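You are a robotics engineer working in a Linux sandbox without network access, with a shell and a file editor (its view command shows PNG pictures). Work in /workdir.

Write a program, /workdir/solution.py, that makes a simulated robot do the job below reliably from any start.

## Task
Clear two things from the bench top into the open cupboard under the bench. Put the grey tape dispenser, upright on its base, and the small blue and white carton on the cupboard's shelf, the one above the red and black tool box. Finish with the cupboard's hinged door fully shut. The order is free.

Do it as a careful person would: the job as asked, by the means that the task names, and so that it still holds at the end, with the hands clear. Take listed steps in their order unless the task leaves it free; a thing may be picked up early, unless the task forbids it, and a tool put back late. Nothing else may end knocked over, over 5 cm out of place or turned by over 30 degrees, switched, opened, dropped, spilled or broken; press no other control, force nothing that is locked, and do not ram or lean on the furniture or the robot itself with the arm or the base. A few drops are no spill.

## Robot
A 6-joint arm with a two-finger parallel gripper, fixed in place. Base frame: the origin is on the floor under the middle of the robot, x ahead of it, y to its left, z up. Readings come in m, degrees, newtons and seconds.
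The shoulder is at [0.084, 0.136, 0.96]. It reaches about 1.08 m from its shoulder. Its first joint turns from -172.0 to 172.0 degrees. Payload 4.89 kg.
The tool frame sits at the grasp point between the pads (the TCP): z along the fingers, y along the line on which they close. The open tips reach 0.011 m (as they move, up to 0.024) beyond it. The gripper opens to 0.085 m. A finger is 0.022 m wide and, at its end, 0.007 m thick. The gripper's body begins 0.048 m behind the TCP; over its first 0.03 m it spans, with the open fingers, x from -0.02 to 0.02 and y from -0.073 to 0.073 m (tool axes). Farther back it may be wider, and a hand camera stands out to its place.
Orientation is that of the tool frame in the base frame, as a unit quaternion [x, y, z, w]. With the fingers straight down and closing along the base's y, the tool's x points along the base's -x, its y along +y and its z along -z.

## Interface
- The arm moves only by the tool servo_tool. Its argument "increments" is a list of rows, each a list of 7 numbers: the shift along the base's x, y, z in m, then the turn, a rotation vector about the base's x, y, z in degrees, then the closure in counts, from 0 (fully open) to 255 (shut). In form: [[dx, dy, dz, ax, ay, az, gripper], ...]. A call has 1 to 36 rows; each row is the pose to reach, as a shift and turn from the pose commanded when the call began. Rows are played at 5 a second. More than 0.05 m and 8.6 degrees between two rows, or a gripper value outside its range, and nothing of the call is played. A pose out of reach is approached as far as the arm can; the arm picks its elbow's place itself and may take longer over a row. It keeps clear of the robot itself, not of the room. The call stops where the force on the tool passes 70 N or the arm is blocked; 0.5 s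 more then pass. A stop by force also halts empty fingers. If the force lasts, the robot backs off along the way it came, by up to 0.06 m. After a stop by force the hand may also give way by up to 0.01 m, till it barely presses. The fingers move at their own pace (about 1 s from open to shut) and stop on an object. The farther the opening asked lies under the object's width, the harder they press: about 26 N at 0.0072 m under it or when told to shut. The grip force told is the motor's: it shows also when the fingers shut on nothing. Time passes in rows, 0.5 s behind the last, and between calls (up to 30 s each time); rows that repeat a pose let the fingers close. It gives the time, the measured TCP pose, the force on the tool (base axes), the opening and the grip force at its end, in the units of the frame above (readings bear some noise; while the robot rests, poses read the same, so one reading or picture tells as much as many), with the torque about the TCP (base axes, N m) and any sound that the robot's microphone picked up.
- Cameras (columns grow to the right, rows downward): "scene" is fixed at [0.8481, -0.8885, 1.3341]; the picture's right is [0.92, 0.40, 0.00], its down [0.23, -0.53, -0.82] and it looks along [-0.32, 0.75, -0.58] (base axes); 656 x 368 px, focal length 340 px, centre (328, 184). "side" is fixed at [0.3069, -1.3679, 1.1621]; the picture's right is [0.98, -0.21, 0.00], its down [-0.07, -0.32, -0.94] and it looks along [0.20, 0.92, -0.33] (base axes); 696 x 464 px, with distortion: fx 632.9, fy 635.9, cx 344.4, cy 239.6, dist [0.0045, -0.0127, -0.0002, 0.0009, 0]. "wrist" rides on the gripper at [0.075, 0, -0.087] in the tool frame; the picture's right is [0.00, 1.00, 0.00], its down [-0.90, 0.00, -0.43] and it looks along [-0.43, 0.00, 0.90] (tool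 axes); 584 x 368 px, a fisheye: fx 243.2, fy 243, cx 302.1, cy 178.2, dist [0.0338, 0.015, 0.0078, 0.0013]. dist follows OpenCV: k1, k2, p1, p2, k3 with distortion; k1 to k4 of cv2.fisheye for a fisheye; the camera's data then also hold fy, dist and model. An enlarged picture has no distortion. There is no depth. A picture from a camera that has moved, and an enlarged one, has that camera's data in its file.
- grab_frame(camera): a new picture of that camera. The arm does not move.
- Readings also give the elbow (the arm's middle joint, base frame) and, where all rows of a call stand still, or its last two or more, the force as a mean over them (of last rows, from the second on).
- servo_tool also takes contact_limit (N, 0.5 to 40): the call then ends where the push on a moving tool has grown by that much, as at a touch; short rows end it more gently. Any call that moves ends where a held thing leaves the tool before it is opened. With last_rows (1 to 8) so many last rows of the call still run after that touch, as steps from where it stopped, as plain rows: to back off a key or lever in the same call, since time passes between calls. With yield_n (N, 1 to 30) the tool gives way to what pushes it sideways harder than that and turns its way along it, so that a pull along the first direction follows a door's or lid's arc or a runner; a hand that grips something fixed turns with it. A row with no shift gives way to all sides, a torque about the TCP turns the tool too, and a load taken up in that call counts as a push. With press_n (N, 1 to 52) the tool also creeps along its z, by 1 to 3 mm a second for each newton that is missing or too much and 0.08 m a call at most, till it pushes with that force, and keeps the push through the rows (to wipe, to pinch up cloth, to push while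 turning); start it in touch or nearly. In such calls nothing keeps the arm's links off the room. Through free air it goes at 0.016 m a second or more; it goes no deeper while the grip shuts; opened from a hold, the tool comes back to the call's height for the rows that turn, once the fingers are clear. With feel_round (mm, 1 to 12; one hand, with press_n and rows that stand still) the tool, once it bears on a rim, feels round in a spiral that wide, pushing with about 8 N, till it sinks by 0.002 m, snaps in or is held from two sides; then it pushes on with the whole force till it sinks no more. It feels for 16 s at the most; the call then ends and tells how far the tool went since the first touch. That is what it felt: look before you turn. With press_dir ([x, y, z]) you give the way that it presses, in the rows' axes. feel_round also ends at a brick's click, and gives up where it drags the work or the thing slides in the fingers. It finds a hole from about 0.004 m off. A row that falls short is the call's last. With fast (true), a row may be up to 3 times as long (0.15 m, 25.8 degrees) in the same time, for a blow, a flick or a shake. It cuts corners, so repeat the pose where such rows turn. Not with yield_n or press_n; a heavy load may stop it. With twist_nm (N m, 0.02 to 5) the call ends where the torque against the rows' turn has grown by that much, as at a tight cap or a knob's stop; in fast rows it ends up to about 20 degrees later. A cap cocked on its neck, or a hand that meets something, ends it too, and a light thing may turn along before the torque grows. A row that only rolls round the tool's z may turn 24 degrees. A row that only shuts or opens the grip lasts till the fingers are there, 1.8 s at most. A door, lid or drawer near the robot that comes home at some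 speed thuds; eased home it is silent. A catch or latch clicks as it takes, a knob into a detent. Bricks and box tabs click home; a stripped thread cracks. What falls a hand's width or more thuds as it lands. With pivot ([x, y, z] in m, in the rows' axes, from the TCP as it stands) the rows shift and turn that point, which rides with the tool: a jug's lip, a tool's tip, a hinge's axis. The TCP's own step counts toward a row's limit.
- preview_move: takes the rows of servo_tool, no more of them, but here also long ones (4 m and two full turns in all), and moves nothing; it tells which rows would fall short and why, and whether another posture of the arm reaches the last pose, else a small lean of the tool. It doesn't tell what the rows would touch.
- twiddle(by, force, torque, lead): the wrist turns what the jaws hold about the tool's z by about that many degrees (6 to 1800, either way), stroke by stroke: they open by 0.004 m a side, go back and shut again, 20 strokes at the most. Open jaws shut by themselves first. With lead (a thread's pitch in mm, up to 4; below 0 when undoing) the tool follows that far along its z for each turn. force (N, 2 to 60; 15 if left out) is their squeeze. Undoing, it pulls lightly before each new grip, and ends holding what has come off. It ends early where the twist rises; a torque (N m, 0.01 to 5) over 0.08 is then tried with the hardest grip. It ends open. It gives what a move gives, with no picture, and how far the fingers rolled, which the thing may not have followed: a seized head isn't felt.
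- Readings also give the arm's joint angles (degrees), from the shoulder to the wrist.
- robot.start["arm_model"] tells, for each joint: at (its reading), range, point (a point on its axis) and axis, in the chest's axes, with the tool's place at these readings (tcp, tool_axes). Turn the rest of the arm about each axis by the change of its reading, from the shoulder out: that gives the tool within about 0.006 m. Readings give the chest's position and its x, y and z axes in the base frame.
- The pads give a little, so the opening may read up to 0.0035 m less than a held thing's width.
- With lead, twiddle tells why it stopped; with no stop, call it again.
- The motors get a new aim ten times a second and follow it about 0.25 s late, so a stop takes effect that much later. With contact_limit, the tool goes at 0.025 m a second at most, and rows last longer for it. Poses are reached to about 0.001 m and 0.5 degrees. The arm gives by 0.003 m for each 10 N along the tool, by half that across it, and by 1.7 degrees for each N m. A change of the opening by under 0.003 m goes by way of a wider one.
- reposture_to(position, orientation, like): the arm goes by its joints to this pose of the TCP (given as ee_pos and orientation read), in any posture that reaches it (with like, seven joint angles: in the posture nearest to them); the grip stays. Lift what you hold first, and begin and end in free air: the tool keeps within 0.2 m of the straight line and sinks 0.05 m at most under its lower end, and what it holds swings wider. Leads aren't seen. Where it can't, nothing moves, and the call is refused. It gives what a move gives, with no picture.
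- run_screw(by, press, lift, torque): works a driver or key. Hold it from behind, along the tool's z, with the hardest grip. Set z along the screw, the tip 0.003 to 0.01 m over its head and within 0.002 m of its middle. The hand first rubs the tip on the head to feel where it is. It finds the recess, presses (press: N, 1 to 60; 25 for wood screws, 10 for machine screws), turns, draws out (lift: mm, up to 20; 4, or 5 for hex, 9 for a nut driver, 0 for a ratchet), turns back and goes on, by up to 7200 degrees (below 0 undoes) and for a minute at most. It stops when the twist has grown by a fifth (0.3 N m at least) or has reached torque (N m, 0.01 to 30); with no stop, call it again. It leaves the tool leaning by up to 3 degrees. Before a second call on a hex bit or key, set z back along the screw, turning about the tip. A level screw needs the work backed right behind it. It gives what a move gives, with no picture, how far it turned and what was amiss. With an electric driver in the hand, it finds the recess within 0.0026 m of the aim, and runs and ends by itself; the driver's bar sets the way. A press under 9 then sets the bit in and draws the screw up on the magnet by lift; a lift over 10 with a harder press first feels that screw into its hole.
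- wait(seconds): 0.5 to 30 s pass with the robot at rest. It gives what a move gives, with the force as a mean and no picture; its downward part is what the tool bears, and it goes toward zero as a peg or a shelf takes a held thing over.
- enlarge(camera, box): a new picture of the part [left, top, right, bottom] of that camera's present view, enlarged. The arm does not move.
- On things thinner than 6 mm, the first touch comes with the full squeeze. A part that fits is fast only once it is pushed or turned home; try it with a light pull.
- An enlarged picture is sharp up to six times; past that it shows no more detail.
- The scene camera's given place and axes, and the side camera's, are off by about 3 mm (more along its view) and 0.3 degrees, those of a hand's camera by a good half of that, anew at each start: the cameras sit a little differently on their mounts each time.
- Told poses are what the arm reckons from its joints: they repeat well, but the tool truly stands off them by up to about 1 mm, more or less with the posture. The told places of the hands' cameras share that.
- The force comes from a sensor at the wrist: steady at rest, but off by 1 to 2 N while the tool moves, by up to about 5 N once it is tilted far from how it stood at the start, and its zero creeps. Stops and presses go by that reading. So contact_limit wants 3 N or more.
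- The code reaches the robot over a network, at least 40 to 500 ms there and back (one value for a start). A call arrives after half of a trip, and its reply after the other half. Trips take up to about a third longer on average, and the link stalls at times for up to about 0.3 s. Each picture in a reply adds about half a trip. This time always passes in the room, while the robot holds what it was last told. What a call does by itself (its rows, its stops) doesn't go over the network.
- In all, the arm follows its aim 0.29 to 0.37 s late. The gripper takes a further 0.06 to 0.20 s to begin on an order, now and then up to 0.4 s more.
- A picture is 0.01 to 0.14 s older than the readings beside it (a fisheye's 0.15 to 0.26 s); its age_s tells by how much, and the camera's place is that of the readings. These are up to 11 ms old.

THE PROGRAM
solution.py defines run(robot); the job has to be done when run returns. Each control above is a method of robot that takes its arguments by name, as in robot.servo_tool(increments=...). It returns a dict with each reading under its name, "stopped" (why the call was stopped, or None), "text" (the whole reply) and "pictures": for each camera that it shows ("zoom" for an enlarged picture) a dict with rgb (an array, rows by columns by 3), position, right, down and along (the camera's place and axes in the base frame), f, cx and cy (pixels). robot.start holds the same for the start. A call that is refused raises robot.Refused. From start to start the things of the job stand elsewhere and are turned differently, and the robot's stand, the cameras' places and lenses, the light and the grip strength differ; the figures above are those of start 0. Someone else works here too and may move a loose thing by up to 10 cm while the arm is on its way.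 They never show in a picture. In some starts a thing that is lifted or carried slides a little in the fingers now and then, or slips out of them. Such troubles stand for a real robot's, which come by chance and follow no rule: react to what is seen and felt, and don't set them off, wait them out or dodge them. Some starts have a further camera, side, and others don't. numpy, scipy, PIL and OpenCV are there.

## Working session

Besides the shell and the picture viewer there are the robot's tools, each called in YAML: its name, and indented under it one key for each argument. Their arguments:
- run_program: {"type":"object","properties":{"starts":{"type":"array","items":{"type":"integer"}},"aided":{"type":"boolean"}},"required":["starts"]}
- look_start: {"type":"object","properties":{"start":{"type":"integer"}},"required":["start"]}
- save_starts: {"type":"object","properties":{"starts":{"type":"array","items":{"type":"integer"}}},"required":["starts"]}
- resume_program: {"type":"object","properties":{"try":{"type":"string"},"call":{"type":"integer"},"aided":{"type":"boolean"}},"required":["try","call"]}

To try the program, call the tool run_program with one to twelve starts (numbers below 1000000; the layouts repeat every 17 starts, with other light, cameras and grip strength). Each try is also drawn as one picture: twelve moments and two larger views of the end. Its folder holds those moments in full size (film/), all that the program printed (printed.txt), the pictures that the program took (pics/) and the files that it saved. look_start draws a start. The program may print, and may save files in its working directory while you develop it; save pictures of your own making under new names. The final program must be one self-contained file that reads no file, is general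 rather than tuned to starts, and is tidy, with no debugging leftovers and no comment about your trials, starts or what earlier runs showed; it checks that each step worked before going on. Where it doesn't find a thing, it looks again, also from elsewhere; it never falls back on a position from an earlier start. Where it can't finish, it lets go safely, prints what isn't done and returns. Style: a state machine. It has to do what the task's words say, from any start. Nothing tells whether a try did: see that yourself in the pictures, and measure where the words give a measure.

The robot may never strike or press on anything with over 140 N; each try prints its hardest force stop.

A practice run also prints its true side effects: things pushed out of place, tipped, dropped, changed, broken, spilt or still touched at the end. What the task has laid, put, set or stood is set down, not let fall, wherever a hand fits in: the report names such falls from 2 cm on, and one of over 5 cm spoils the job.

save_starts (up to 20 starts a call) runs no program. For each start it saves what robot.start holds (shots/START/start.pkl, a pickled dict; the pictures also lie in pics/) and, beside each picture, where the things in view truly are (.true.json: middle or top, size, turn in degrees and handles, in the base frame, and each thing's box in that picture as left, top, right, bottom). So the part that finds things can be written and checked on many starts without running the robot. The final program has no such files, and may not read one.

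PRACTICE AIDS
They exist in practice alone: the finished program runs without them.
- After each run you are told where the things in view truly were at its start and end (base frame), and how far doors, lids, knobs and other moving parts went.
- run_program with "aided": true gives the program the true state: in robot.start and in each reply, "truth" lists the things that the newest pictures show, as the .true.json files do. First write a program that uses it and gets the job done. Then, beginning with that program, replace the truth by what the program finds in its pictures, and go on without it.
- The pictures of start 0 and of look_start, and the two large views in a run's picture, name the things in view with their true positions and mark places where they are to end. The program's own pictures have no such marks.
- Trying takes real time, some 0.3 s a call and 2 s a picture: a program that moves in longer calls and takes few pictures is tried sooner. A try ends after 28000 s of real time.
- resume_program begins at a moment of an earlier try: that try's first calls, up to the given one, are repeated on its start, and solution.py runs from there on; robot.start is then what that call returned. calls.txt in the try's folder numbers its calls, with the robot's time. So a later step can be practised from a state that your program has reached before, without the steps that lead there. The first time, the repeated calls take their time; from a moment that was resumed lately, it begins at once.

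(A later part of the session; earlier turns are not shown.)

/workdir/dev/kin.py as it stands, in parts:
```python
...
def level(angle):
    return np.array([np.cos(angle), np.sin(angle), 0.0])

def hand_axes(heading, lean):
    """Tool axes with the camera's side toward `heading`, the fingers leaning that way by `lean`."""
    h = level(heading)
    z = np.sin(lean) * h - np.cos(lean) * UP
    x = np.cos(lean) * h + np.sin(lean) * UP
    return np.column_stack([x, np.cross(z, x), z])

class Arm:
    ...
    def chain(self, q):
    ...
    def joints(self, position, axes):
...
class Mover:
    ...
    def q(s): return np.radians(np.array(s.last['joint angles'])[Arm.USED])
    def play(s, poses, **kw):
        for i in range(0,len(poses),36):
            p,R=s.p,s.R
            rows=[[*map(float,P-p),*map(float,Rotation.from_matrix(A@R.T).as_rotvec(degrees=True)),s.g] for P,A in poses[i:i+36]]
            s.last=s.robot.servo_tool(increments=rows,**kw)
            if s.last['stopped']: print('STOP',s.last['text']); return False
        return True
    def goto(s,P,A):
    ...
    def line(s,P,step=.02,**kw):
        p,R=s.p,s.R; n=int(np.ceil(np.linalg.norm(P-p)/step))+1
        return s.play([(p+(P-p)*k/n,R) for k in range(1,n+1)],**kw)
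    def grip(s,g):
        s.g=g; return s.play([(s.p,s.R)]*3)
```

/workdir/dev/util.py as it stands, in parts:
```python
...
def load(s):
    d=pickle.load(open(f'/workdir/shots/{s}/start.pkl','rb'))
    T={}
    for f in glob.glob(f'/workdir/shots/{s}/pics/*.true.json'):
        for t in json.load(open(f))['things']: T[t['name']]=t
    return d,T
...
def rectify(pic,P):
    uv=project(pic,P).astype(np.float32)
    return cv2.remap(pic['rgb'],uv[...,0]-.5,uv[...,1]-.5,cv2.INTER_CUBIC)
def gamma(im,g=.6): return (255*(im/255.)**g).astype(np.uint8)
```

run_program:
  starts: [0]
  aided: true

```text
start 0: the program ran to its end; ended at 95 s after 48 calls; force stops 0; side effects: none; picture: runs/003_start0/film.png
truly, at the start (base frame, m): tape dispenser middle [0.651, 0.453, 0.796], turned 43.0 degrees; spare parts carton middle [0.459, 0.551, 0.777], turned -19.0 degrees; bench cupboard door middle [0.767, -0.302, 0.408], turned to 90.0 degrees (shut 0.0, open 110.0); charging cable middle [0.781, 0.267, 0.763]
truly, at the end (base frame, m): tape dispenser middle [0.651, 0.453, 0.796], turned 43.0 degrees; spare parts carton middle [0.459, 0.551, 0.777], turned -19.0 degrees; bench cupboard door middle [0.767, -0.302, 0.408], turned to 90.0 degrees (shut 0.0, open 110.0); spare battery middle [0.654, 0.64, 0.763], turned -45.0 degrees; spare battery middle [0.7, 0.594, 0.763], turned -45.0 degrees; spare battery middle [0.746, 0.548, 0.763], turned -45.0 degrees; phone with a flat battery middle [0.785, 0.488, 0.764], turned 135.0 degrees; charging plug middle [0.745, 0.349, 0.763], turned -45.0 degrees
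truly, parts that move: bench cupboard door turns from 0 (shut) to 110 (open) degrees: 90 at the start, 90 to 90 on the way, 90 at the end; warming plate key slides from 0 (shut) to 2 (open) mm: -0 at the start, -0 to -0 on the way, -0 at the end
s: [[1.0, 0.0, 0.0], [0.0, 1.0, 0.0], [0.0, 0.0, 1.0]] dict_keys(['stopped', 'text', 'clock', 'ee_pos', 'orientation', 'contact_force', 'wrist_torque', 'grip_width', 'gripper_force', 'joint angles', 'elbow', "joints allow a turn about the tool's z of", 'chest position', 'chest axes', 'truth', 'pictures']) []
1.92 times; it has an f, cx and cy of its own
tape dispenser 0 [0.62874389 0.43224585 0.98523303] [ 24.  22.  97. 143.  82. 162.]
tape dispenser 1 [0.75238923 0.34427336 0.91697087] [   8.   52.   49.   79.   62. -130.]
err [-4.89232427e-04 -4.73359612e-04  2.91307064e-05] [-0.0562621   0.1431746   0.14298189] [ 0.0200046   0.05966276 -0.15035684 -0.21752261  0.09969788 -0.12158422]
tape dispenser 2 [0.54961077 0.56172664 0.91697087] [ 49.  44.  67. 107. 124.  97.]
err [-2.10767573e-04  2.73359612e-04  2.91307064e-05] [ 0.07946898 -0.07098042 -0.24642374] [ 4.99722715e-04  8.74358189e-02 -2.17092995e-01 -2.52914696e-01
  2.26289247e-02  5.11961937e-01]
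tape dispenser 3 [0.55928825 0.36747741 0.94094844] [ 20.  15. 115. 152.  81. -21.]
err [ 0.00011175  0.00022259 -0.00054844] [-0.21825248  0.19848572  0.2059058 ] [ 0.04642641  0.02495227 -0.21837069 -0.4745581  -0.03448596 -0.22415449]
tape dispenser 4 [0.63047112 0.47501453 0.98528586] [ 37.  37.  69. 108. 115. -96.]
err [ 1.28877115e-04  8.54745300e-05 -3.85857561e-04] [-0.10576328  0.13091719 -0.02091776] [-0.0130817   0.03338164 -0.14376226 -0.05715814 -0.07083094 -0.0196386 ]
spare parts carton 0 [0.43022656 0.56090749 0.96623303] [  54.   26.   90.  124.  114. -109.]
err [ 0.00017344 -0.00010749 -0.00043303] [0.1429079  0.19186399 0.26561911] [-0.12406632 -0.07022922  0.0639206   0.18679113 -0.25918999 -0.27893937]
spare parts carton 1 [0.41059944 0.41043456 0.89797087] [ 24.  11. 135. 170.  65. -42.]
err [-3.99435987e-04  6.54444931e-05 -1.70869294e-04] [0.06822932 0.21873465 0.14647283] [-0.0262554  -0.08067291 -0.05393395 -0.13507637 -0.11239092 -0.05822498]
spare parts carton 2 [0.50740056 0.69156544 0.89797087] None
spare parts carton 3 [0.34043197 0.59182625 0.92194844] [ 62.  28.  93. 125. 114.  80.]
err [-0.00023197 -0.00012625 -0.00064844] [-0.11514183  0.1674683   0.11702879] [ 0.01742567  0.02893812 -0.11131871 -0.14695781 -0.04857388 -0.06992771]
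spare parts carton 4 [0.46879995 0.57946112 0.96628586] [ 47.  48.  45.  70. 100. -22.]
err [-0.00039995 -0.00056112 -0.00068586] [-0.13584822 -0.0880582  -0.00519787] [ 0.08154046 -0.01863582  0.08460753 -0.03221367  0.17941735  0.11294598]
```

```bash
cd /workdir/dev; head -c 1800 ../runs/003_start0/printed.txt; ls ../runs/003_start0 ../runs/003_start0/pics | head -30; head -5 ../runs/003_start0/calls.txt; python3 - <<'EOF'
from util import *
o=pickle.load(open('../runs/003_start0/out.pkl','rb'))
print({k:v for k,v in o['tape dispenser1z'].items() if k!='rgb'},o['tape dispenser1z']['rgb'].shape)
ks=[k for k in o if k.endswith('z')]
ims=[cv2.resize(o[k]['rgb'],(400,400),interpolation=cv2.INTER_AREA) for k in ks]
M=np.vstack([np.hstack(ims[:4]),np.hstack(ims[4:8]),np.hstack([cv2.resize(gamma(o[f'hand{k}'][0]['rgb']),(800,640)) for k in(0,1)])])
Image.fromarray(M).save('/tmp/a.png')
EOF
```

```text
{'base': array([0.06  , 0.    , 0.9601]), 'upper': np.float64(0.425013407785194), 'fore': np.float64(0.39208231221826023), 'offset': np.float64(0.13399472), 'wrist': np.float64(0.09998123), 'hand': np.float64(0.24196896999999998), 'low': array([-2.96705973, -1.65806279,  0.03490659, -1.15191731, -2.96705973,
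       -3.05432619]), 'high': array([2.96705973, 1.95476876, 2.86233997, 4.76474886, 2.96705973,
       3.05432619])}
[-10.11290566   0.44643857 104.3051094  104.63873678  90.02012094
 -10.11288585] [-10.1   0.5 104.3 104.7  90.  -10.1]
clock: 4.1
ee_pos: [0.4499, -0.4503, 1.0996]
orientation: [0.088, 0.996, 0.001, 0.001]
contact_force: [-0.6, 0.4, 0.3]
wrist_torque: [-0.07, -0.08, 0.02]
grip_width: 0.0853
gripper_force: 0.0
joint angles: [-62.2, 12.2, 0.0, 82.7, 94.9, 89.9, -52.1]
elbow: [0.108, -0.076, 1.3751]
joints allow a turn about the tool's z of: [220.0, -120.0]
chest position: [-0.0, 0.0, 0.9601]
chest axes: [[1.0, -0.0001, 0.0], [0.0001, 1.0, 0.0], [0.0, 0.0, 1.0]] dict_keys(['stopped', 'text', 'clock', 'ee_pos', 'orientation', 'contact_force', 'wrist_torque', 'grip_width', 'gripper_force', 'joint angles', 'elbow', "joints allow a turn about the tool's z of", 'chest position', 'chest axes', 'truth', 'pictures']) []
1.92 times; it has an f, cx and cy of its own
clock: 14.1
ee_pos: [0.4502, -0.4503, 1.0999]
orientation: [-0.642, 0.767, -0.001, 0.001]
contact_force: [-0.1, 0.4, 0.1]
wrist_torque: [-0.06, 0.0, 0.02]
grip_width: 0.0853
gripper_force: 0.0
joint angles: [-62.1, 12.2, 0.0, 82.7, 94.9, 89.9, -142.1]
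elbow: [0.1081, -0.0761, 1.375]
joints allow a turn about the tool's z of: [310.0, -30.0]
chest position: [-0.0, 0.0, 0.9601]
chest axes: [[1.0, 0.0, 0.0], [0.0, 1.0, 0.0], [0.0, 0.0, 1.0]] dict_keys(['stopped', 'text', 'clock', 'ee_pos', 'orientation',../runs/003_start0:
calls.txt
film
film.png
out.pkl
pics
printed.txt
solution.py

../runs/003_start0/pics:
000_scene.json
000_scene.png
000_side.json
000_side.png
000_wrist.json
000_wrist.png
004_zoom.json
004_zoom.png
009_zoom.json
009_zoom.png
016_wrist.json
016_wrist.png
017_zoom.json
017_zoom.png
022_wrist.json
022_wrist.png
023_zoom.json
023_zoom.png
028_wrist.json
028_wrist.png
1 4.1 s servo_tool
2 6.7 s servo_tool
3 7.1 s enlarge
4 9.9 s servo_tool
5 14.1 s servo_tool
{'position': array([0.8287, 0.2626, 0.9458]), 'right': array([-0.7296, -0.6839,  0.0016]), 'down': array([-0.3429,  0.3676,  0.8645]), 'along': array([-0.5918,  0.6302, -0.5027]), 'f': 829.1, 'cx': 292.2, 'cy': 292.6, 'age_s': 0.18} (584, 584, 3)
```

View /tmp/a.png

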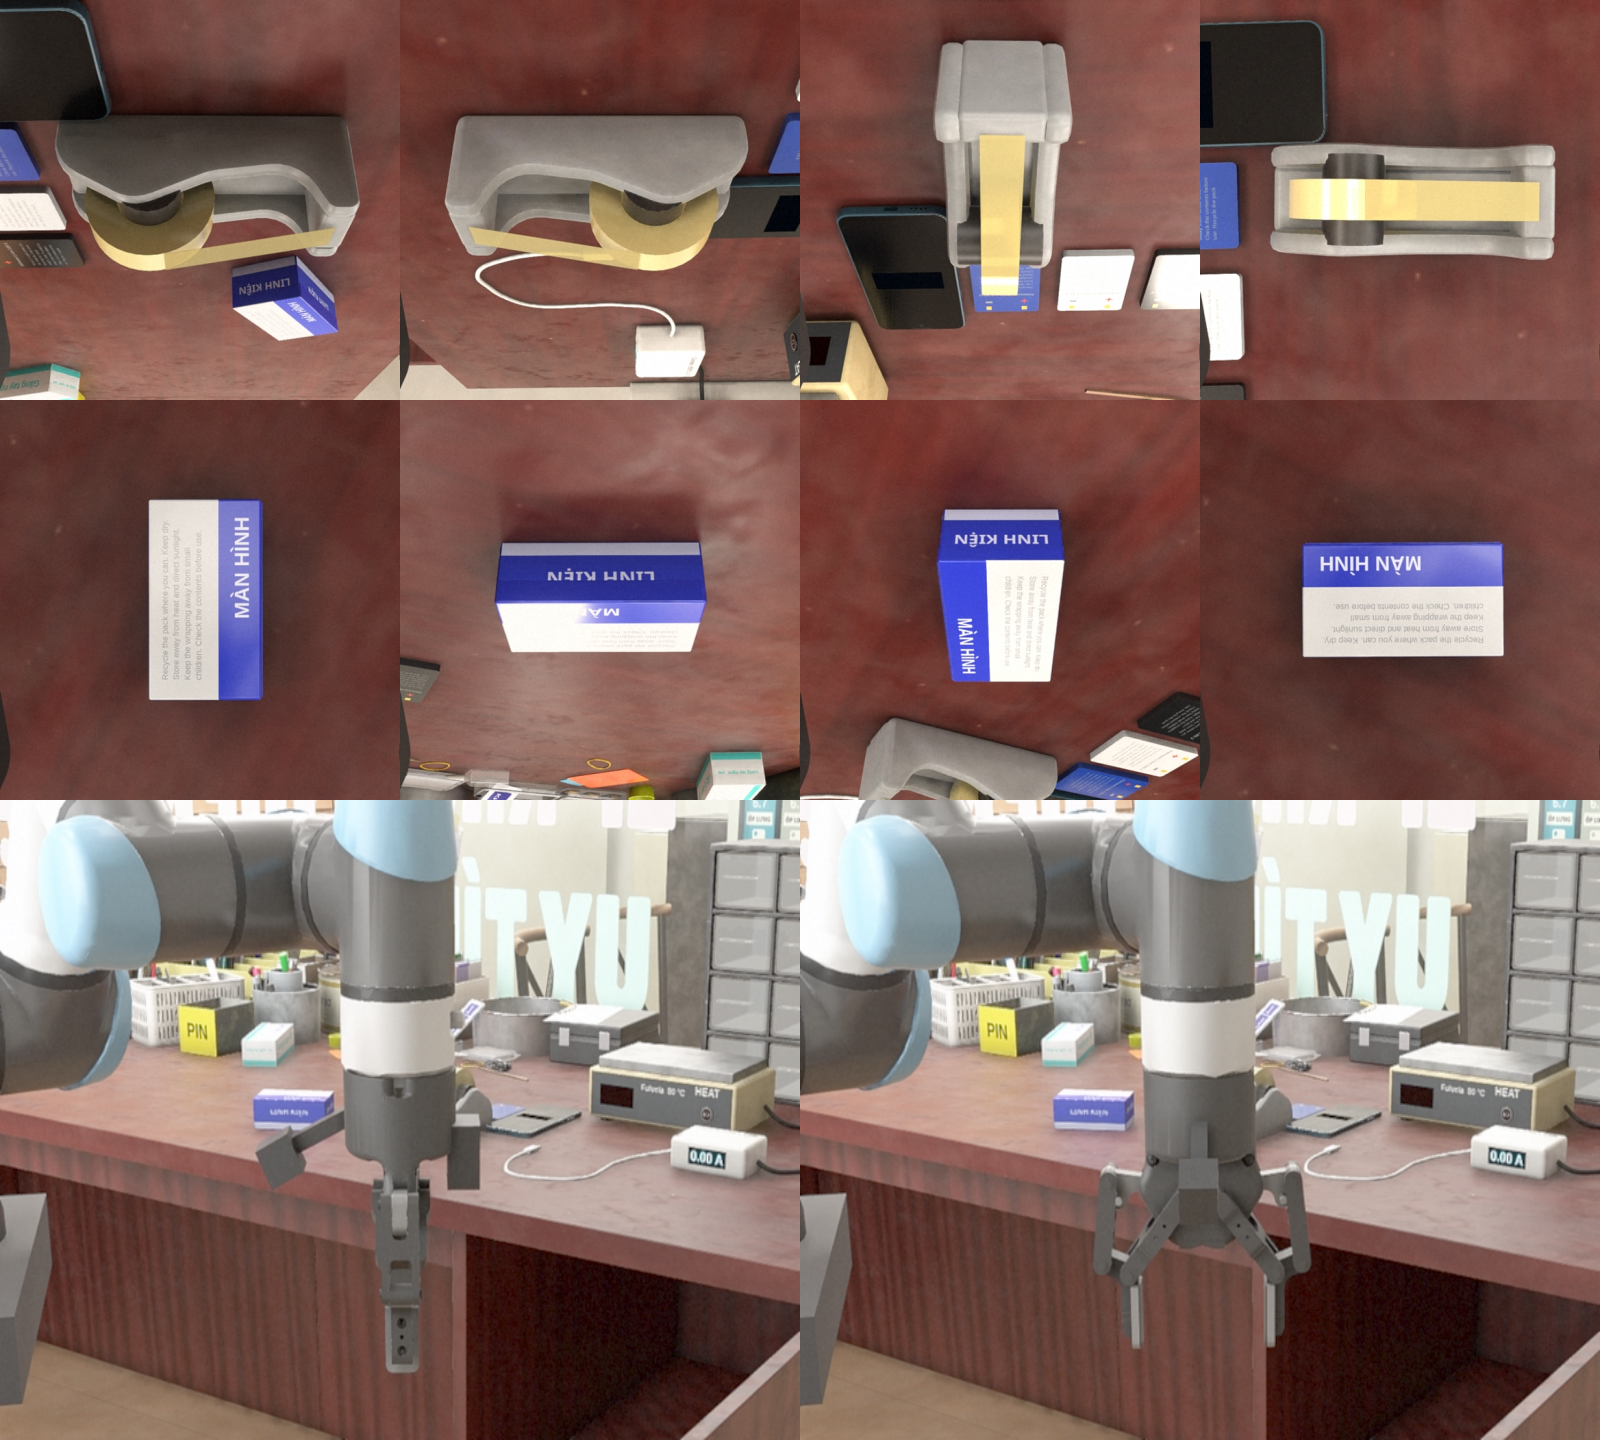

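```bash
cd /workdir/dev; python3 - <<'EOF'
from util import *
o=pickle.load(open('../runs/003_start0/out.pkl','rb'))
def plane(pic,O,a,b,ra,rb,res,grid):
    A,B=np.meshgrid(np.arange(ra[0],ra[1]-1e-9,res),np.arange(rb[1],rb[0]+1e-9,-res))
    im=gamma(rectify(pic,O+A[...,None]*a+B[...,None]*b),.8).copy()
    for x in np.arange(np.ceil(ra[0]/grid),ra[1]/grid)*grid:
        X=int(round((x-ra[0])/res)); cv2.putText(im,f'{x*1000:.0f}',(X-8,12),0,.35,(0,255,0))
        for y in np.arange(np.ceil(rb[0]/grid),rb[1]/grid)*grid:
            Y=int(round((rb[1]-y)/res)); cv2.drawMarker(im,(X,Y),(0,255,0),0,5); cv2.putText(im,f'{y*1000:.0f}',(0,Y),0,.35,(0,255,0))
    return im
pic,p,R=o['hand0']; a=plane(pic,p,R[:,0],-R[:,2],(-.08,.2),(-.03,.33),.0006,.02)
pic,p,R=o['hand1']; b=plane(pic,p,R[:,1],-R[:,2],(-.1,.1),(-.03,.33),.0006,.02)
c=np.array([.651,.453,.76]);y=np.radians(43);e=np.array([np.cos(y),np.sin(y),0]);n=np.array([-e[1],e[0],0]);up=np.array([0,0,1.])
d=plane(o['tape dispenser2z'],c+n*.029,e,up,(-.09,.09),(-.01,.08),.0003,.01)
f=plane(o['tape dispenser2z'],c,e,up,(-.09,.09),(.01,.1),.0003,.01)
g=plane(o['tape dispenser1z'],c-n*.029,e,up,(-.09,.09),(-.01,.08),.0003,.01)
h=plane(o['tape dispenser4z'],c+up*.06,e,n,(-.09,.09),(-.045,.045),.0003,.01)
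Image.fromarray(np.hstack([a,b,np.vstack([d,f]),np.vstack([g,h])])).save('/tmp/a.png')
EOF
```

```text
(no output)
```

View /tmp/a.png

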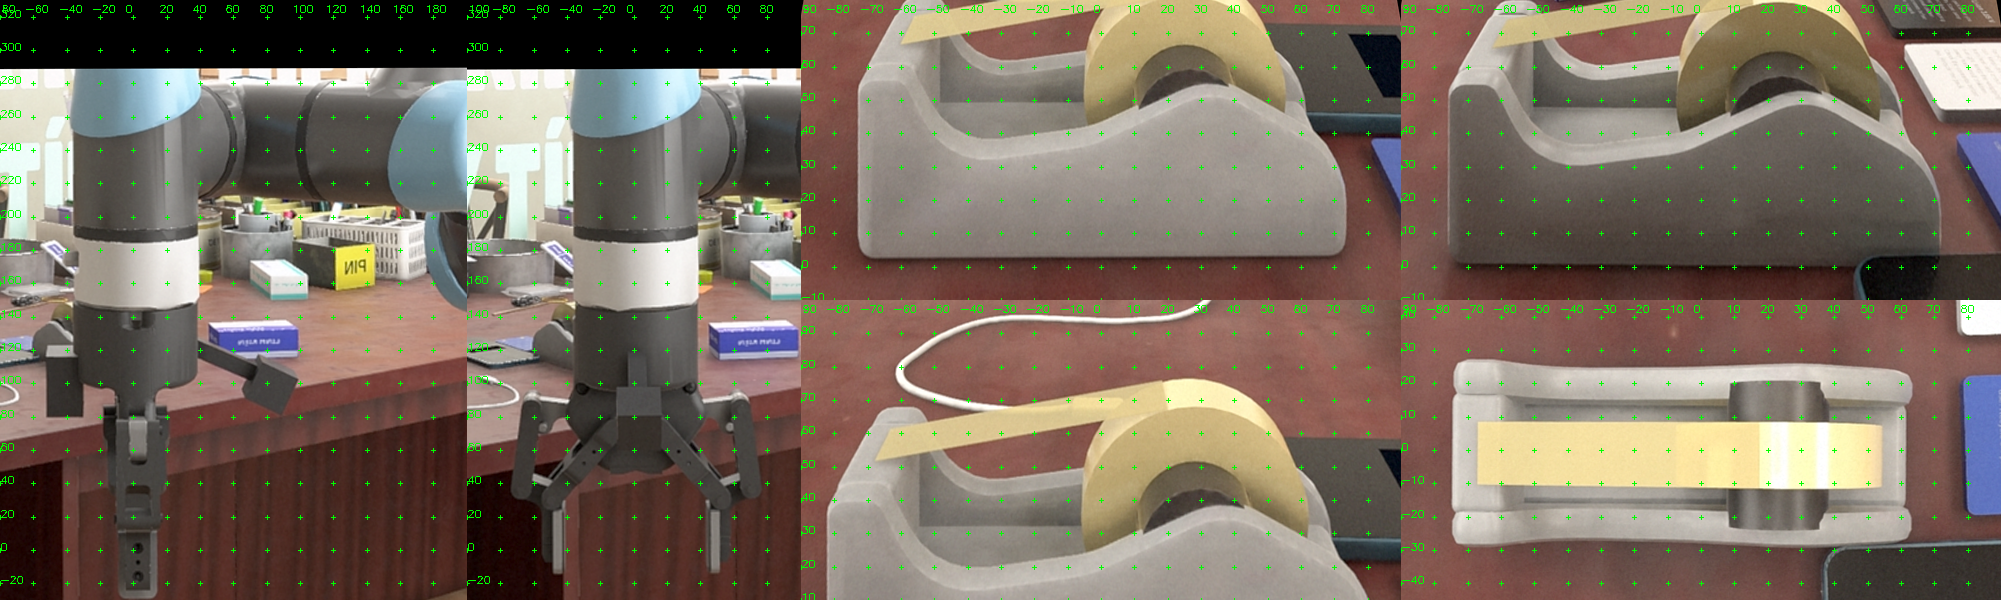

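```bash
cd /workdir/dev; cat > a3.py <<'EOF'
from kin import *; from util import *
d,T=load(0);arm=Arm(d)
def spheres(q):
    side,elbow,wrist,link,centre,A=arm.chain(q); z=A[:,2]; tcp=centre+arm.hand*z; w2=wrist+arm.offset*side
    rods=[('upper',arm.base+.138*side,elbow+.138*side,.06),('elbow',elbow+.15*side,elbow+.01*side,.06),('fore',elbow,wrist,.047),
      ('w1',wrist-.02*side,w2,.045),('w2',w2-.025*link,centre,.045),('w3',centre-.03*z,tcp-.12*z,.045)]
    for n,a,b,r in [('cam',(.04,0,-.12),(.08,0,-.098),.021),('box',(-.044,0,-.09),(-.044,0,-.11),.02),('kn',(0,-.055,-.04),(0,-.05,-.09),.022),('kn',(0,.055,-.04),(0,.05,-.09),.022)]:
        rods.append((n,tcp+A@a,tcp+A@b,r))
    return [(n,np.linspace(a,b,16),r) for n,a,b,r in rods]
B={'top':((-2.4,-.02,.73),(0,1,.76)),'L':((-.48,.018,0),(-.462,.8,.73)),'R':((-.018,-.48,0),(0,.8,.73)),'shelf':((-.48,.03,0),(0,.8,.408))}
def clear(P,h,lean,base):
    arm.base=np.array([*base,.96]); q=arm.joints(np.array(P),hand_axes(np.radians(h),np.radians(lean)))
    if q is None or q[2]<np.radians(18) or q[1]>np.radians(109):return (-1,'reach')
    return min((np.linalg.norm(np.maximum(np.maximum(np.array(lo)-S,S-np.array(hi)),0),axis=1).min()-r,n+'-'+k) for n,S,r in spheres(q) for k,(lo,hi) in B.items())
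for base in [(-.773,-.528),(-.673,-.428),(-.773,-.428),(-.673,-.528),(-.755,-.57),(-.655,-.47)]:
  print(base)
  for lean in (35,40):
    for u in (-.16,-.19,-.33):
      print('  ',lean,u,[ '%d:%.3f %s'%(h,*clear((u,.165,.445),h,lean,base)) for h in (60,70,80,90,100)])
EOF
python3 a3.py
```

```text
(-0.773, -0.528)
   35 -0.16 ['60:0.017 w3-top', '70:0.017 w3-top', '80:0.017 w3-top', '90:0.017 w3-top', '100:-1.000 reach']
   35 -0.19 ['60:0.017 w3-top', '70:0.017 w3-top', '80:0.017 w3-top', '90:0.017 w3-top', '100:0.017 w3-top']
   35 -0.33 ['60:-0.019 w2-L', '70:0.001 w2-L', '80:0.017 w3-top', '90:0.017 w3-top', '100:0.017 w3-top']
   40 -0.16 ['60:0.032 w3-top', '70:0.032 w3-top', '80:0.032 w3-top', '90:0.032 w3-top', '100:-1.000 reach']
   40 -0.19 ['60:0.032 w3-top', '70:0.032 w3-top', '80:0.032 w3-top', '90:0.032 w3-top', '100:0.032 w3-top']
   40 -0.33 ['60:-0.015 w2-L', '70:0.008 w2-L', '80:0.029 w2-L', '90:0.032 w3-top', '100:0.032 w3-top']
(-0.673, -0.428)
   35 -0.16 ['60:0.017 w3-top', '70:0.017 w3-top', '80:0.017 w3-top', '90:0.017 w3-top', '100:0.017 w3-top']
   35 -0.19 ['60:0.017 w3-top', '70:0.017 w3-top', '80:0.017 w3-top', '90:0.017 w3-top', '100:0.017 w3-top']
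   35 -0.33 ['60:-0.019 w2-L', '70:0.001 w2-L', '80:0.017 w3-top', '90:0.017 w3-top', '100:0.017 w3-top']
   40 -0.16 ['60:0.032 w3-top', '70:0.032 w3-top', '80:0.032 w3-top', '90:0.032 w3-top', '100:0.032 w3-top']
   40 -0.19 ['60:0.032 w3-top', '70:0.032 w3-top', '80:0.032 w3-top', '90:0.032 w3-top', '100:0.032 w3-top']
   40 -0.33 ['60:-0.015 w2-L', '70:0.008 w2-L', '80:0.027 w2-L', '90:0.032 w3-top', '100:0.032 w3-top']
(-0.773, -0.428)
   35 -0.16 ['60:0.017 w3-top', '70:0.017 w3-top', '80:0.017 w3-top', '90:0.017 w3-top', '100:0.017 w3-top']
   35 -0.19 ['60:0.017 w3-top', '70:0.017 w3-top', '80:0.017 w3-top', '90:0.017 w3-top', '100:0.017 w3-top']
   35 -0.33 ['60:-0.026 w2-L', '70:-0.008 w2-L', '80:0.008 w2-L', '90:0.017 w3-top', '100:0.017 w3-top']
   40 -0.16 ['60:0.032 w3-top', '70:0.032 w3-top', '80:0.032 w3-top', '90:0.032 w3-top', '100:0.032 w3-top']
   40 -0.19 ['60:0.032 w3-top', '70:0.032 w3-top', '80:0.032 w3-top', '90:0.032 w3-top', '100:0.032 w3-top']
   40 -0.33 ['60:-0.021 w2-L', '70:0.001 w2-L', '80:0.019 w1-L', '90:0.032 w3-top', '100:0.032 w3-top']
(-0.673, -0.528)
   35 -0.16 ['60:0.017 w3-top', '70:0.017 w3-top', '80:0.017 w3-top', '90:0.017 w3-top', '100:0.017 w3-top']
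   35 -0.19 ['60:0.017 w3-top', '70:0.017 w3-top', '80:0.017 w3-top', '90:0.017 w3-top', '100:0.017 w3-top']
   35 -0.33 ['60:-0.012 w2-L', '70:0.009 w2-L', '80:0.017 w3-top', '90:0.017 w3-top', '100:0.017 w3-top']
   40 -0.16 ['60:0.032 w3-top', '70:0.032 w3-top', '80:0.032 w3-top', '90:0.032 w3-top', '100:0.032 w3-top']
   40 -0.19 ['60:0.032 w3-top', '70:0.032 w3-top', '80:0.032 w3-top', '90:0.032 w3-top', '100:0.032 w3-top']
   40 -0.33 ['60:-0.010 w2-L', '70:0.014 w2-L', '80:0.032 w3-top', '90:0.032 w3-top', '100:0.032 w3-top']
(-0.755, -0.57)
   35 -0.16 ['60:0.017 w3-top', '70:-1.000 reach', '80:-1.000 reach', '90:-1.000 reach', '100:-1.000 reach']
   35 -0.19 ['60:0.017 w3-top', '70:0.017 w3-top', '80:0.017 w3-top', '90:0.017 w3-top', '100:-1.000 reach']
   35 -0.33 ['60:-0.015 w2-L', '70:0.006 w2-L', '80:0.017 w3-top', '90:0.017 w3-top', '100:0.017 w3-top']
   40 -0.16 ['60:-1.000 reach', '70:-1.000 reach', '80:-1.000 reach', '90:-1.000 reach', '100:-1.000 reach']
   40 -0.19 ['60:0.032 w3-top', '70:0.032 w3-top', '80:0.032 w3-top', '90:0.032 w3-top', '100:-1.000 reach']
   40 -0.33 ['60:-0.012 w2-L', '70:0.012 w2-L', '80:0.032 w3-top', '90:0.032 w3-top', '100:0.032 w3-top']
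(-0.655, -0.47)
   35 -0.16 ['60:0.017 w3-top', '70:0.017 w3-top', '80:0.017 w3-top', '90:0.017 w3-top', '100:0.017 w3-top']
   35 -0.19 ['60:0.017 w3-top', '70:0.017 w3-top', '80:0.017 w3-top', '90:0.017 w3-top', '100:0.017 w3-top']
   35 -0.33 ['60:-0.014 w2-L', '70:0.006 w2-L', '80:0.017 w3-top', '90:0.017 w3-top', '100:0.017 w3-top']
   40 -0.16 ['60:0.032 w3-top', '70:0.032 w3-top', '80:0.032 w3-top', '90:0.032 w3-top', '100:0.032 w3-top']
   40 -0.19 ['60:0.032 w3-top', '70:0.032 w3-top', '80:0.032 w3-top', '90:0.032 w3-top', '100:0.032 w3-top']
   40 -0.33 ['60:-0.012 w2-L', '70:0.012 w2-L', '80:0.032 w3-top', '90:0.032 w3-top', '100:0.032 w3-top']
```

```bash
cd /workdir/dev; cat > p2.py <<'EOF'
import pickle
def run(robot):
    m=Mover(robot); out={}
    T={t['name']:t for t in robot.start['truth']}
    def log(tag):
        r=m.last; print(tag,r['clock'],r['ee_pos'],'F',r['contact_force'],'T',r['wrist_torque'],'w',r['grip_width'],r['gripper_force'],r['stopped'],[k for k in r if k not in robot.start])
    name='tape dispenser'
    c=np.array(T[name]['centre']); yaw=np.radians(T[name]['yaw']); c[2]=.76
    for h,xs in ((yaw,(0,)),(yaw+np.pi,(0.005,.015))):
        A=hand_axes(h,np.radians(40))
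        m.goto(c+[0,0,.2],A)
        for x in xs:
            P=c+x*level(yaw)
            m.line(P+[0,0,.08]); log('above')
            m.line(P+[0,0,.026],step=.002,contact_limit=4); log(f'probe {x}')
            z=m.p[2]+.004
            m.line(np.r_[P[:2],z]); m.grip(255); log('grip')
            out[f'g{h:.1f}{x}']=robot.grab_frame(camera='wrist')['pictures']['wrist']
            m.line(m.p+[0,0,.04],step=.01); m.last=robot.wait(seconds=1); log('lift')
            r=robot.grab_frame(camera='wrist'); print([t for t in r['truth'] if t['name']==name])
            m.line(m.p-[0,0,.05],step=.003,contact_limit=10); log('down')
            m.grip(0); log('open')
            m.line(m.p+[0,0,.08])
        m.line(c+[0,0,.2])
    pickle.dump(out,open('out.pkl','wb'))
EOF
cat kin.py p2.py > ../solution.py; sed -i "s/print('STOP',s.last\['text'\]); //" ../solution.py
```

```text
(no output)
```

run_program:
  starts: [12]
  aided: true

```text
start 12: the program ran to its end; ended at 87 s after 37 calls; force stops 0; side effects: none; picture: runs/004_start12/film.png
truly, at the start (base frame, m): tape dispenser middle [0.513, 0.333, 0.796], turned -35.0 degrees; bench cupboard shelf top [0.859, 0.188, 0.408], turned -45.0 degrees; spare parts carton middle [0.435, 0.48, 0.777], turned 94.0 degrees; bench cupboard door middle [0.697, -0.302, 0.408], turned to 90.0 degrees (shut 0.0, open 110.0)
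truly, at the end (base frame, m): tape dispenser middle [0.549, 0.381, 0.796], turned -31.0 degrees; bench cupboard shelf top [0.859, 0.188, 0.408], turned -45.0 degrees; spare parts carton middle [0.435, 0.48, 0.777], turned 94.0 degrees; bench cupboard door middle [0.697, -0.302, 0.408], turned to 90.0 degrees (shut 0.0, open 110.0); charging plug middle [0.674, 0.349, 0.763], turned -45.0 degrees; charging cable middle [0.71, 0.268, 0.763]; phone with a flat battery middle [0.714, 0.488, 0.764], turned 135.0 degrees; spare battery middle [0.675, 0.548, 0.763], turned -45.0 degrees; spare battery middle [0.629, 0.594, 0.763], turned -45.0 degrees; spare battery middle [0.583, 0.64, 0.763], turned -45.0 degrees; bench charger middle [0.884, 0.234, 0.777], turned -45.0 degrees; warming plate key middle [0.919, 0.368, 0.788], slid to -0.0 (shut 0.0, open 0.002)
truly, parts that move: bench cupboard door turns from 0 (shut) to 110 (open) degrees: 90 at the start, 90 to 90 on the way, 90 at the end; warming plate key slides from 0 (shut) to 2 (open) mm: -0 at the start, -0 to -0 on the way, -0 at the end
"joints allow a turn about the tool's z of"]
open 26.9 [0.5128, 0.3323, 0.8305] F [-0.2, -3.4, 0.3] T [0.11, 0.02, 0.12] w 0.0848 0.1 None ['mean force', "joints allow a turn about the tool's z of"]
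above 41.1 [0.5172, 0.3299, 0.8395] F [0.1, 0.4, 0.9] T [-0.04, -0.05, -0.03] w 0.0851 0.0 None ["joints allow a turn about the tool's z of"]
probe 0.005 42.5 [0.5173, 0.3301, 0.8387] F [0.3, 0.2, 1.6] T [-0.04, -0.01, 0.01] w 0.0851 0.0 stopped in row 3: the force on the tool changed by as much as was asked; the commanded pose now lies on the row's line, as far along as the tool got ["joints allow a turn about the tool's z of", 'stopped in row 3']
grip 46.8 [0.5173, 0.3301, 0.8427] F [0.1, 0.3, 1.0] T [-0.03, -0.05, -0.02] w 0.0 28.0 None ['mean force', "joints allow a turn about the tool's z of"]
lift 51.6 [0.5169, 0.3299, 0.8829] F [-0.1, 0.2, 0.6] T [-0.02, -0.03, -0.07] w 0.0 28.0 None ['mean force']
[{'name': 'tape dispenser', 'centre': [0.549, 0.381, 0.796], 'size': [0.15, 0.058, 0.072], 'yaw': -31.0, 'tilt': 0, 'foot_top_z': [0.76, 0.832]}]
down 57.0 [0.517, 0.3298, 0.8327] F [0.1, 0.6, 0.8] T [-0.08, -0.02, 0.0] w 0.0 28.3 None ["joints allow a turn about the tool's z of"]
open 59.8 [0.5165, 0.3296, 0.8326] F [-1.8, -1.1, 0.3] T [-0.04, 0.03, 0.05] w 0.0848 0.1 None ['mean force', "joints allow a turn about the tool's z of"]
above 63.9 [0.525, 0.3249, 0.8402] F [-0.2, 1.1, 1.9] T [0.01, -0.03, 0.07] w 0.0851 0.1 None ["joints allow a turn about the tool's z of"]
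probe 0.015 65.3 [0.525, 0.3247, 0.8401] F [0.0, 0.5, 1.7] T [-0.01, -0.03, 0.02] w 0.0851 0.0 stopped in row 2: the force on the tool changed by as much as was asked; the commanded pose now lies on the row's line, as far along as the tool got ["joints allow a turn about the tool's z of", 'stopped in row 2']
grip 69.6 [0.5259, 0.324, 0.8437] F [-0.1, 0.2, 0.4] T [-0.01, -0.02, -0.05] w 0.0 30.2 None ['mean force', "joints allow a turn about the tool's z of"]
lift 74.3 [0.5259, 0.3241, 0.8843] F [0.3, 0.5, 0.6] T [-0.04, 0.01, -0.03] w 0.0 30.0 None ['mean force']
[{'name': 'tape dispenser', 'centre': [0.549, 0.381, 0.796], 'size': [0.15, 0.058, 0.072], 'yaw': -31.0, 'tilt': 0, 'foot_top_z': [0.76, 0.832]}]
down 79.6 [0.5261, 0.324, 0.8343] F [0.2, 0.6, 1.0] T [-0.08, -0.03, -0.01] w 0.0 30.7 None ["joints allow a turn about the tool's z of"]
open 82.4 [0.5256, 0.3241, 0.8341] F [-1.6, -0.7, 0.3] T [-0.06, 0.05, 0.07] w 0.0845 0.1 None ['mean force', "joints allow a turn about the tool's z of"]
```

```bash
cd /workdir; head -8 runs/004_start12/printed.txt | cut -c1-220
```

```text
above 8.2 [0.5132, 0.333, 0.8402] F [0.0, -0.3, 0.1] T [0.07, -0.01, 0.14] w 0.0851 0.1 None ["joints allow a turn about the tool's z of"]
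probe 0 10.0 [0.5131, 0.3329, 0.8369] F [0.2, -1.0, 0.6] T [0.14, 0.06, 0.16] w 0.0851 0.4 stopped in row 5: the force on the tool changed by as much as was asked; the commanded pose now lies on the row's line, as far al
grip 14.1 [0.513, 0.3329, 0.8407] F [0.6, -0.5, -0.4] T [0.07, 0.04, 0.12] w 0.0 27.3 None ['mean force', "joints allow a turn about the tool's z of"]
lift 18.8 [0.513, 0.333, 0.8807] F [0.5, -0.6, -0.2] T [0.07, 0.04, 0.13] w 0.0 26.7 None ['mean force']
[{'name': 'tape dispenser', 'centre': [0.549, 0.381, 0.796], 'size': [0.15, 0.058, 0.072], 'yaw': -31.0, 'tilt': 0, 'foot_top_z': [0.76, 0.832]}]
down 24.0 [0.5129, 0.3331, 0.8306] F [0.5, -0.9, 0.0] T [0.13, 0.03, 0.15] w 0.0 27.2 None ["joints allow a turn about the tool's z of"]
open 26.9 [0.5128, 0.3323, 0.8305] F [-0.2, -3.4, 0.3] T [0.11, 0.02, 0.12] w 0.0848 0.1 None ['mean force', "joints allow a turn about the tool's z of"]
above 41.1 [0.5172, 0.3299, 0.8395] F [0.1, 0.4, 0.9] T [-0.04, -0.05, -0.03] w 0.0851 0.0 None ["joints allow a turn about the tool's z of"]
```

```bash
cd /workdir/dev; python3 - <<'EOF'
s=open('p2.py').read()
s=s.replace("r['stopped'],[k for k in r if k not in robot.start])","(r['stopped'] or '')[:30],r.get('mean force'),[(k,r[k]) for k in r if k not in robot.start and k[:4] not in('join','stop','mean')])")
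s=s.replace("contact_limit=4","contact_limit=8")
s=s.replace("    for h,xs in","""    m.goto(c+[0,0,.2],hand_axes(yaw,np.radians(40))); m.line(c+[0,0,.11])
    T={t['name']:t for t in robot.grab_frame(camera='wrist')['truth']}; print(T[name])
    c=np.array(T[name]['centre']); yaw=np.radians(T[name]['yaw']); c[2]=.76; m.line(c+[0,0,.2])
    for h,xs in""")
open('p2.py','w').write(s)
EOF
cat kin.py p2.py > ../solution.py; sed -i "s/print('STOP',s.last\['text'\]); //" ../solution.py
```

```text
(no output)
```

run_program:
  starts: [12]
  aided: true

```text
start 12: the program ran to its end; ended at 103 s after 41 calls; force stops 0; side effects: none; picture: runs/005_start12/film.png
truly, at the start (base frame, m): tape dispenser middle [0.513, 0.333, 0.796], turned -35.0 degrees; bench cupboard shelf top [0.859, 0.188, 0.408], turned -45.0 degrees; spare parts carton middle [0.435, 0.48, 0.777], turned 94.0 degrees; bench cupboard door middle [0.697, -0.302, 0.408], turned to 90.0 degrees (shut 0.0, open 110.0)
truly, at the end (base frame, m): tape dispenser middle [0.44, 0.346, 0.796], turned -44.0 degrees; bench cupboard shelf top [0.859, 0.188, 0.408], turned -45.0 degrees; spare parts carton middle [0.434, 0.482, 0.777], turned 92.0 degrees; bench cupboard door middle [0.697, -0.302, 0.408], turned to 90.0 degrees (shut 0.0, open 110.0); charging plug middle [0.674, 0.349, 0.763], turned -45.0 degrees; charging cable middle [0.71, 0.268, 0.763]; phone with a flat battery middle [0.714, 0.488, 0.764], turned 135.0 degrees; spare battery middle [0.675, 0.548, 0.763], turned -45.0 degrees; spare battery middle [0.629, 0.594, 0.763], turned -45.0 degrees; spare battery middle [0.583, 0.64, 0.763], turned -45.0 degrees; bench charger middle [0.884, 0.234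, 0.777], turned -45.0 degrees; warming plate key middle [0.919, 0.368, 0.788], slid to -0.0 (shut 0.0, open 0.002)
truly, parts that move: bench cupboard door turns from 0 (shut) to 110 (open) degrees: 90 at the start, 90 to 90 on the way, 90 at the end; warming plate key slides from 0 (shut) to 2 (open) mm: -0 at the start, -0 to -0 on the way, -0 at the end
0.1] T [0.09, 0.01, 0.13] w 0.0851 0.1  None []
probe 0 21.5 [0.5127, 0.3329, 0.7923] F [0.4, -0.7, 0.5] T [0.11, 0.06, 0.14] w 0.0851 0.1 stopped in row 29: the force o None []
grip 25.2 [0.5132, 0.3324, 0.7962] F [1.8, -0.8, 0.0] T [-0.07, -0.48, 0.17] w 0.0579 37.3  [0.57, -0.39, 0.27] []
lift 29.9 [0.5136, 0.3326, 0.8357] F [0.2, -0.6, -6.6] T [0.05, -0.05, 0.13] w 0.0579 37.4  [0.2, -0.79, -6.44] []
[{'name': 'tape dispenser', 'centre': [0.514, 0.332, 0.836], 'size': [0.15, 0.058, 0.072], 'yaw': -35.0, 'tilt': 0, 'foot_top_z': [0.799, 0.872]}]
down 35.0 [0.5133, 0.333, 0.7963] F [0.1, -1.0, -3.2] T [0.01, -0.24, 0.17] w 0.0579 36.7 stopped in row 18: the force o None []
open 37.3 [0.5134, 0.333, 0.7963] F [0.4, -1.0, 0.5] T [0.18, 0.06, 0.17] w 0.0851 0.1  [0.16, -0.88, -0.22] []
above 51.7 [0.5168, 0.3301, 0.8396] F [0.1, 0.4, 0.8] T [-0.02, -0.03, -0.01] w 0.0851 0.2  None []
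probe 0.005 57.0 [0.5174, 0.3301, 0.8034] F [1.5, 1.1, 2.0] T [-0.09, 0.03, 0.0] w 0.0856 0.0 stopped in row 22: the force o None []
grip 61.2 [0.5165, 0.3261, 0.8141] F [-5.0, -12.0, 22.9] T [-0.37, 0.11, 0.24] w 0.0387 37.4  [-2.97, -8.83, 15.79] []
lift 65.9 [0.5172, 0.3302, 0.8468] F [0.3, 0.3, -5.7] T [-0.2, -0.36, -0.02] w 0.0387 37.0  [0.32, 0.45, -5.82] []
[{'name': 'tape dispenser', 'centre': [0.456, 0.361, 0.828], 'size': [0.15, 0.058, 0.072], 'yaw': -35.0, 'tilt': 1, 'foot_top_z': [0.791, 0.865]}]
down 70.5 [0.5175, 0.3303, 0.8146] F [0.6, 0.0, -5.0] T [-0.15, -0.29, -0.02] w 0.0384 37.3 stopped in row 15: the force o None []
open 72.9 [0.5166, 0.33, 0.8142] F [0.3, 0.2, 0.6] T [0.0, 0.02, -0.03] w 0.0851 0.1  [0.55, 0.67, -0.31] []
above 76.8 [0.5251, 0.3247, 0.8393] F [0.7, 0.3, 0.9] T [-0.04, 0.03, 0.01] w 0.0851 0.0  None []
probe 0.015 82.3 [0.5262, 0.3241, 0.8005] F [2.1, -0.1, 1.1] T [-0.07, 0.04, 0.07] w 0.0851 0.1 stopped in row 23: the force o None []
grip 86.6 [0.5239, 0.3254, 0.806] F [-1.0, 2.8, 4.8] T [-0.31, 0.19, -0.35] w 0.0125 38.0  [0.66, 0.93, 4.78] []
lift 91.4 [0.5245, 0.3253, 0.8445] F [0.2, 0.4, -5.6] T [-0.2, -0.49, -0.02] w 0.012 37.8  [0.32, 0.28, -5.52] []
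[{'name': 'tape dispenser', 'centre': [0.445, 0.355, 0.833], 'size': [0.15, 0.058, 0.072], 'yaw': -37.0, 'tilt': 2, 'foot_top_z': [0.794, 0.871]}]
down 96.3 [0.5247, 0.3248, 0.8063] F [1.3, 0.4, -3.8] T [-0.17, -0.33, -0.06] w 0.012 37.5 stopped in row 17: the force o None []
open 98.9 [0.5243, 0.3252, 0.8062] F [0.3, 0.5, 1.0] T [-0.05, -0.03, -0.02] w 0.0851 0.1  [0.71, 0.63, 0.19] []
```

save_starts:
  starts: [20,21,22,23,24,25,26,27,28,29,30,31,32,33,34,35,36,37,38,39]

```text
shots/20: start.pkl, pics/000_scene.true.json, pics/000_wrist.true.json, pics/000_side.true.json
shots/21: start.pkl, pics/000_scene.true.json, pics/000_wrist.true.json, pics/000_side.true.json
shots/22: start.pkl, pics/000_scene.true.json, pics/000_wrist.true.json, pics/000_side.true.json
shots/23: start.pkl, pics/000_scene.true.json, pics/000_wrist.true.json, pics/000_side.true.json
shots/24: start.pkl, pics/000_scene.true.json, pics/000_wrist.true.json, pics/000_side.true.json
shots/25: start.pkl, pics/000_scene.true.json, pics/000_wrist.true.json, pics/000_side.true.json
shots/26: start.pkl, pics/000_scene.true.json, pics/000_wrist.true.json, pics/000_side.true.json
shots/27: start.pkl, pics/000_scene.true.json, pics/000_wrist.true.json, pics/000_side.true.json
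shots/28: start.pkl, pics/000_scene.true.json, pics/000_wrist.true.json, pics/000_side.true.json
shots/29: start.pkl, pics/000_scene.true.json, pics/000_wrist.true.json, pics/000_side.true.json
shots/30: start.pkl, pics/000_scene.true.json, pics/000_wrist.true.json, pics/000_side.true.json
shots/31: start.pkl, pics/000_scene.true.json, pics/000_wrist.true.json, pics/000_side.true.json
shots/32: start.pkl, pics/000_scene.true.json, pics/000_wrist.true.json, pics/000_side.true.json
shots/33: start.pkl, pics/000_scene.true.json, pics/000_wrist.true.json, pics/000_side.true.json
shots/34: start.pkl, pics/000_scene.true.json, pics/000_wrist.true.json, pics/000_side.true.json
shots/35: start.pkl, pics/000_scene.true.json, pics/000_wrist.true.json, pics/000_side.true.json
shots/36: start.pkl, pics/000_scene.true.json, pics/000_wrist.true.json, pics/000_side.true.json
shots/37: start.pkl, pics/000_scene.true.json, pics/000_wrist.true.json, pics/000_side.true.json
shots/38: start.pkl, pics/000_scene.true.json, pics/000_wrist.true.json, pics/000_side.true.json
shots/39: start.pkl, pics/000_scene.true.json, pics/000_wrist.true.json, pics/000_side.true.json
```

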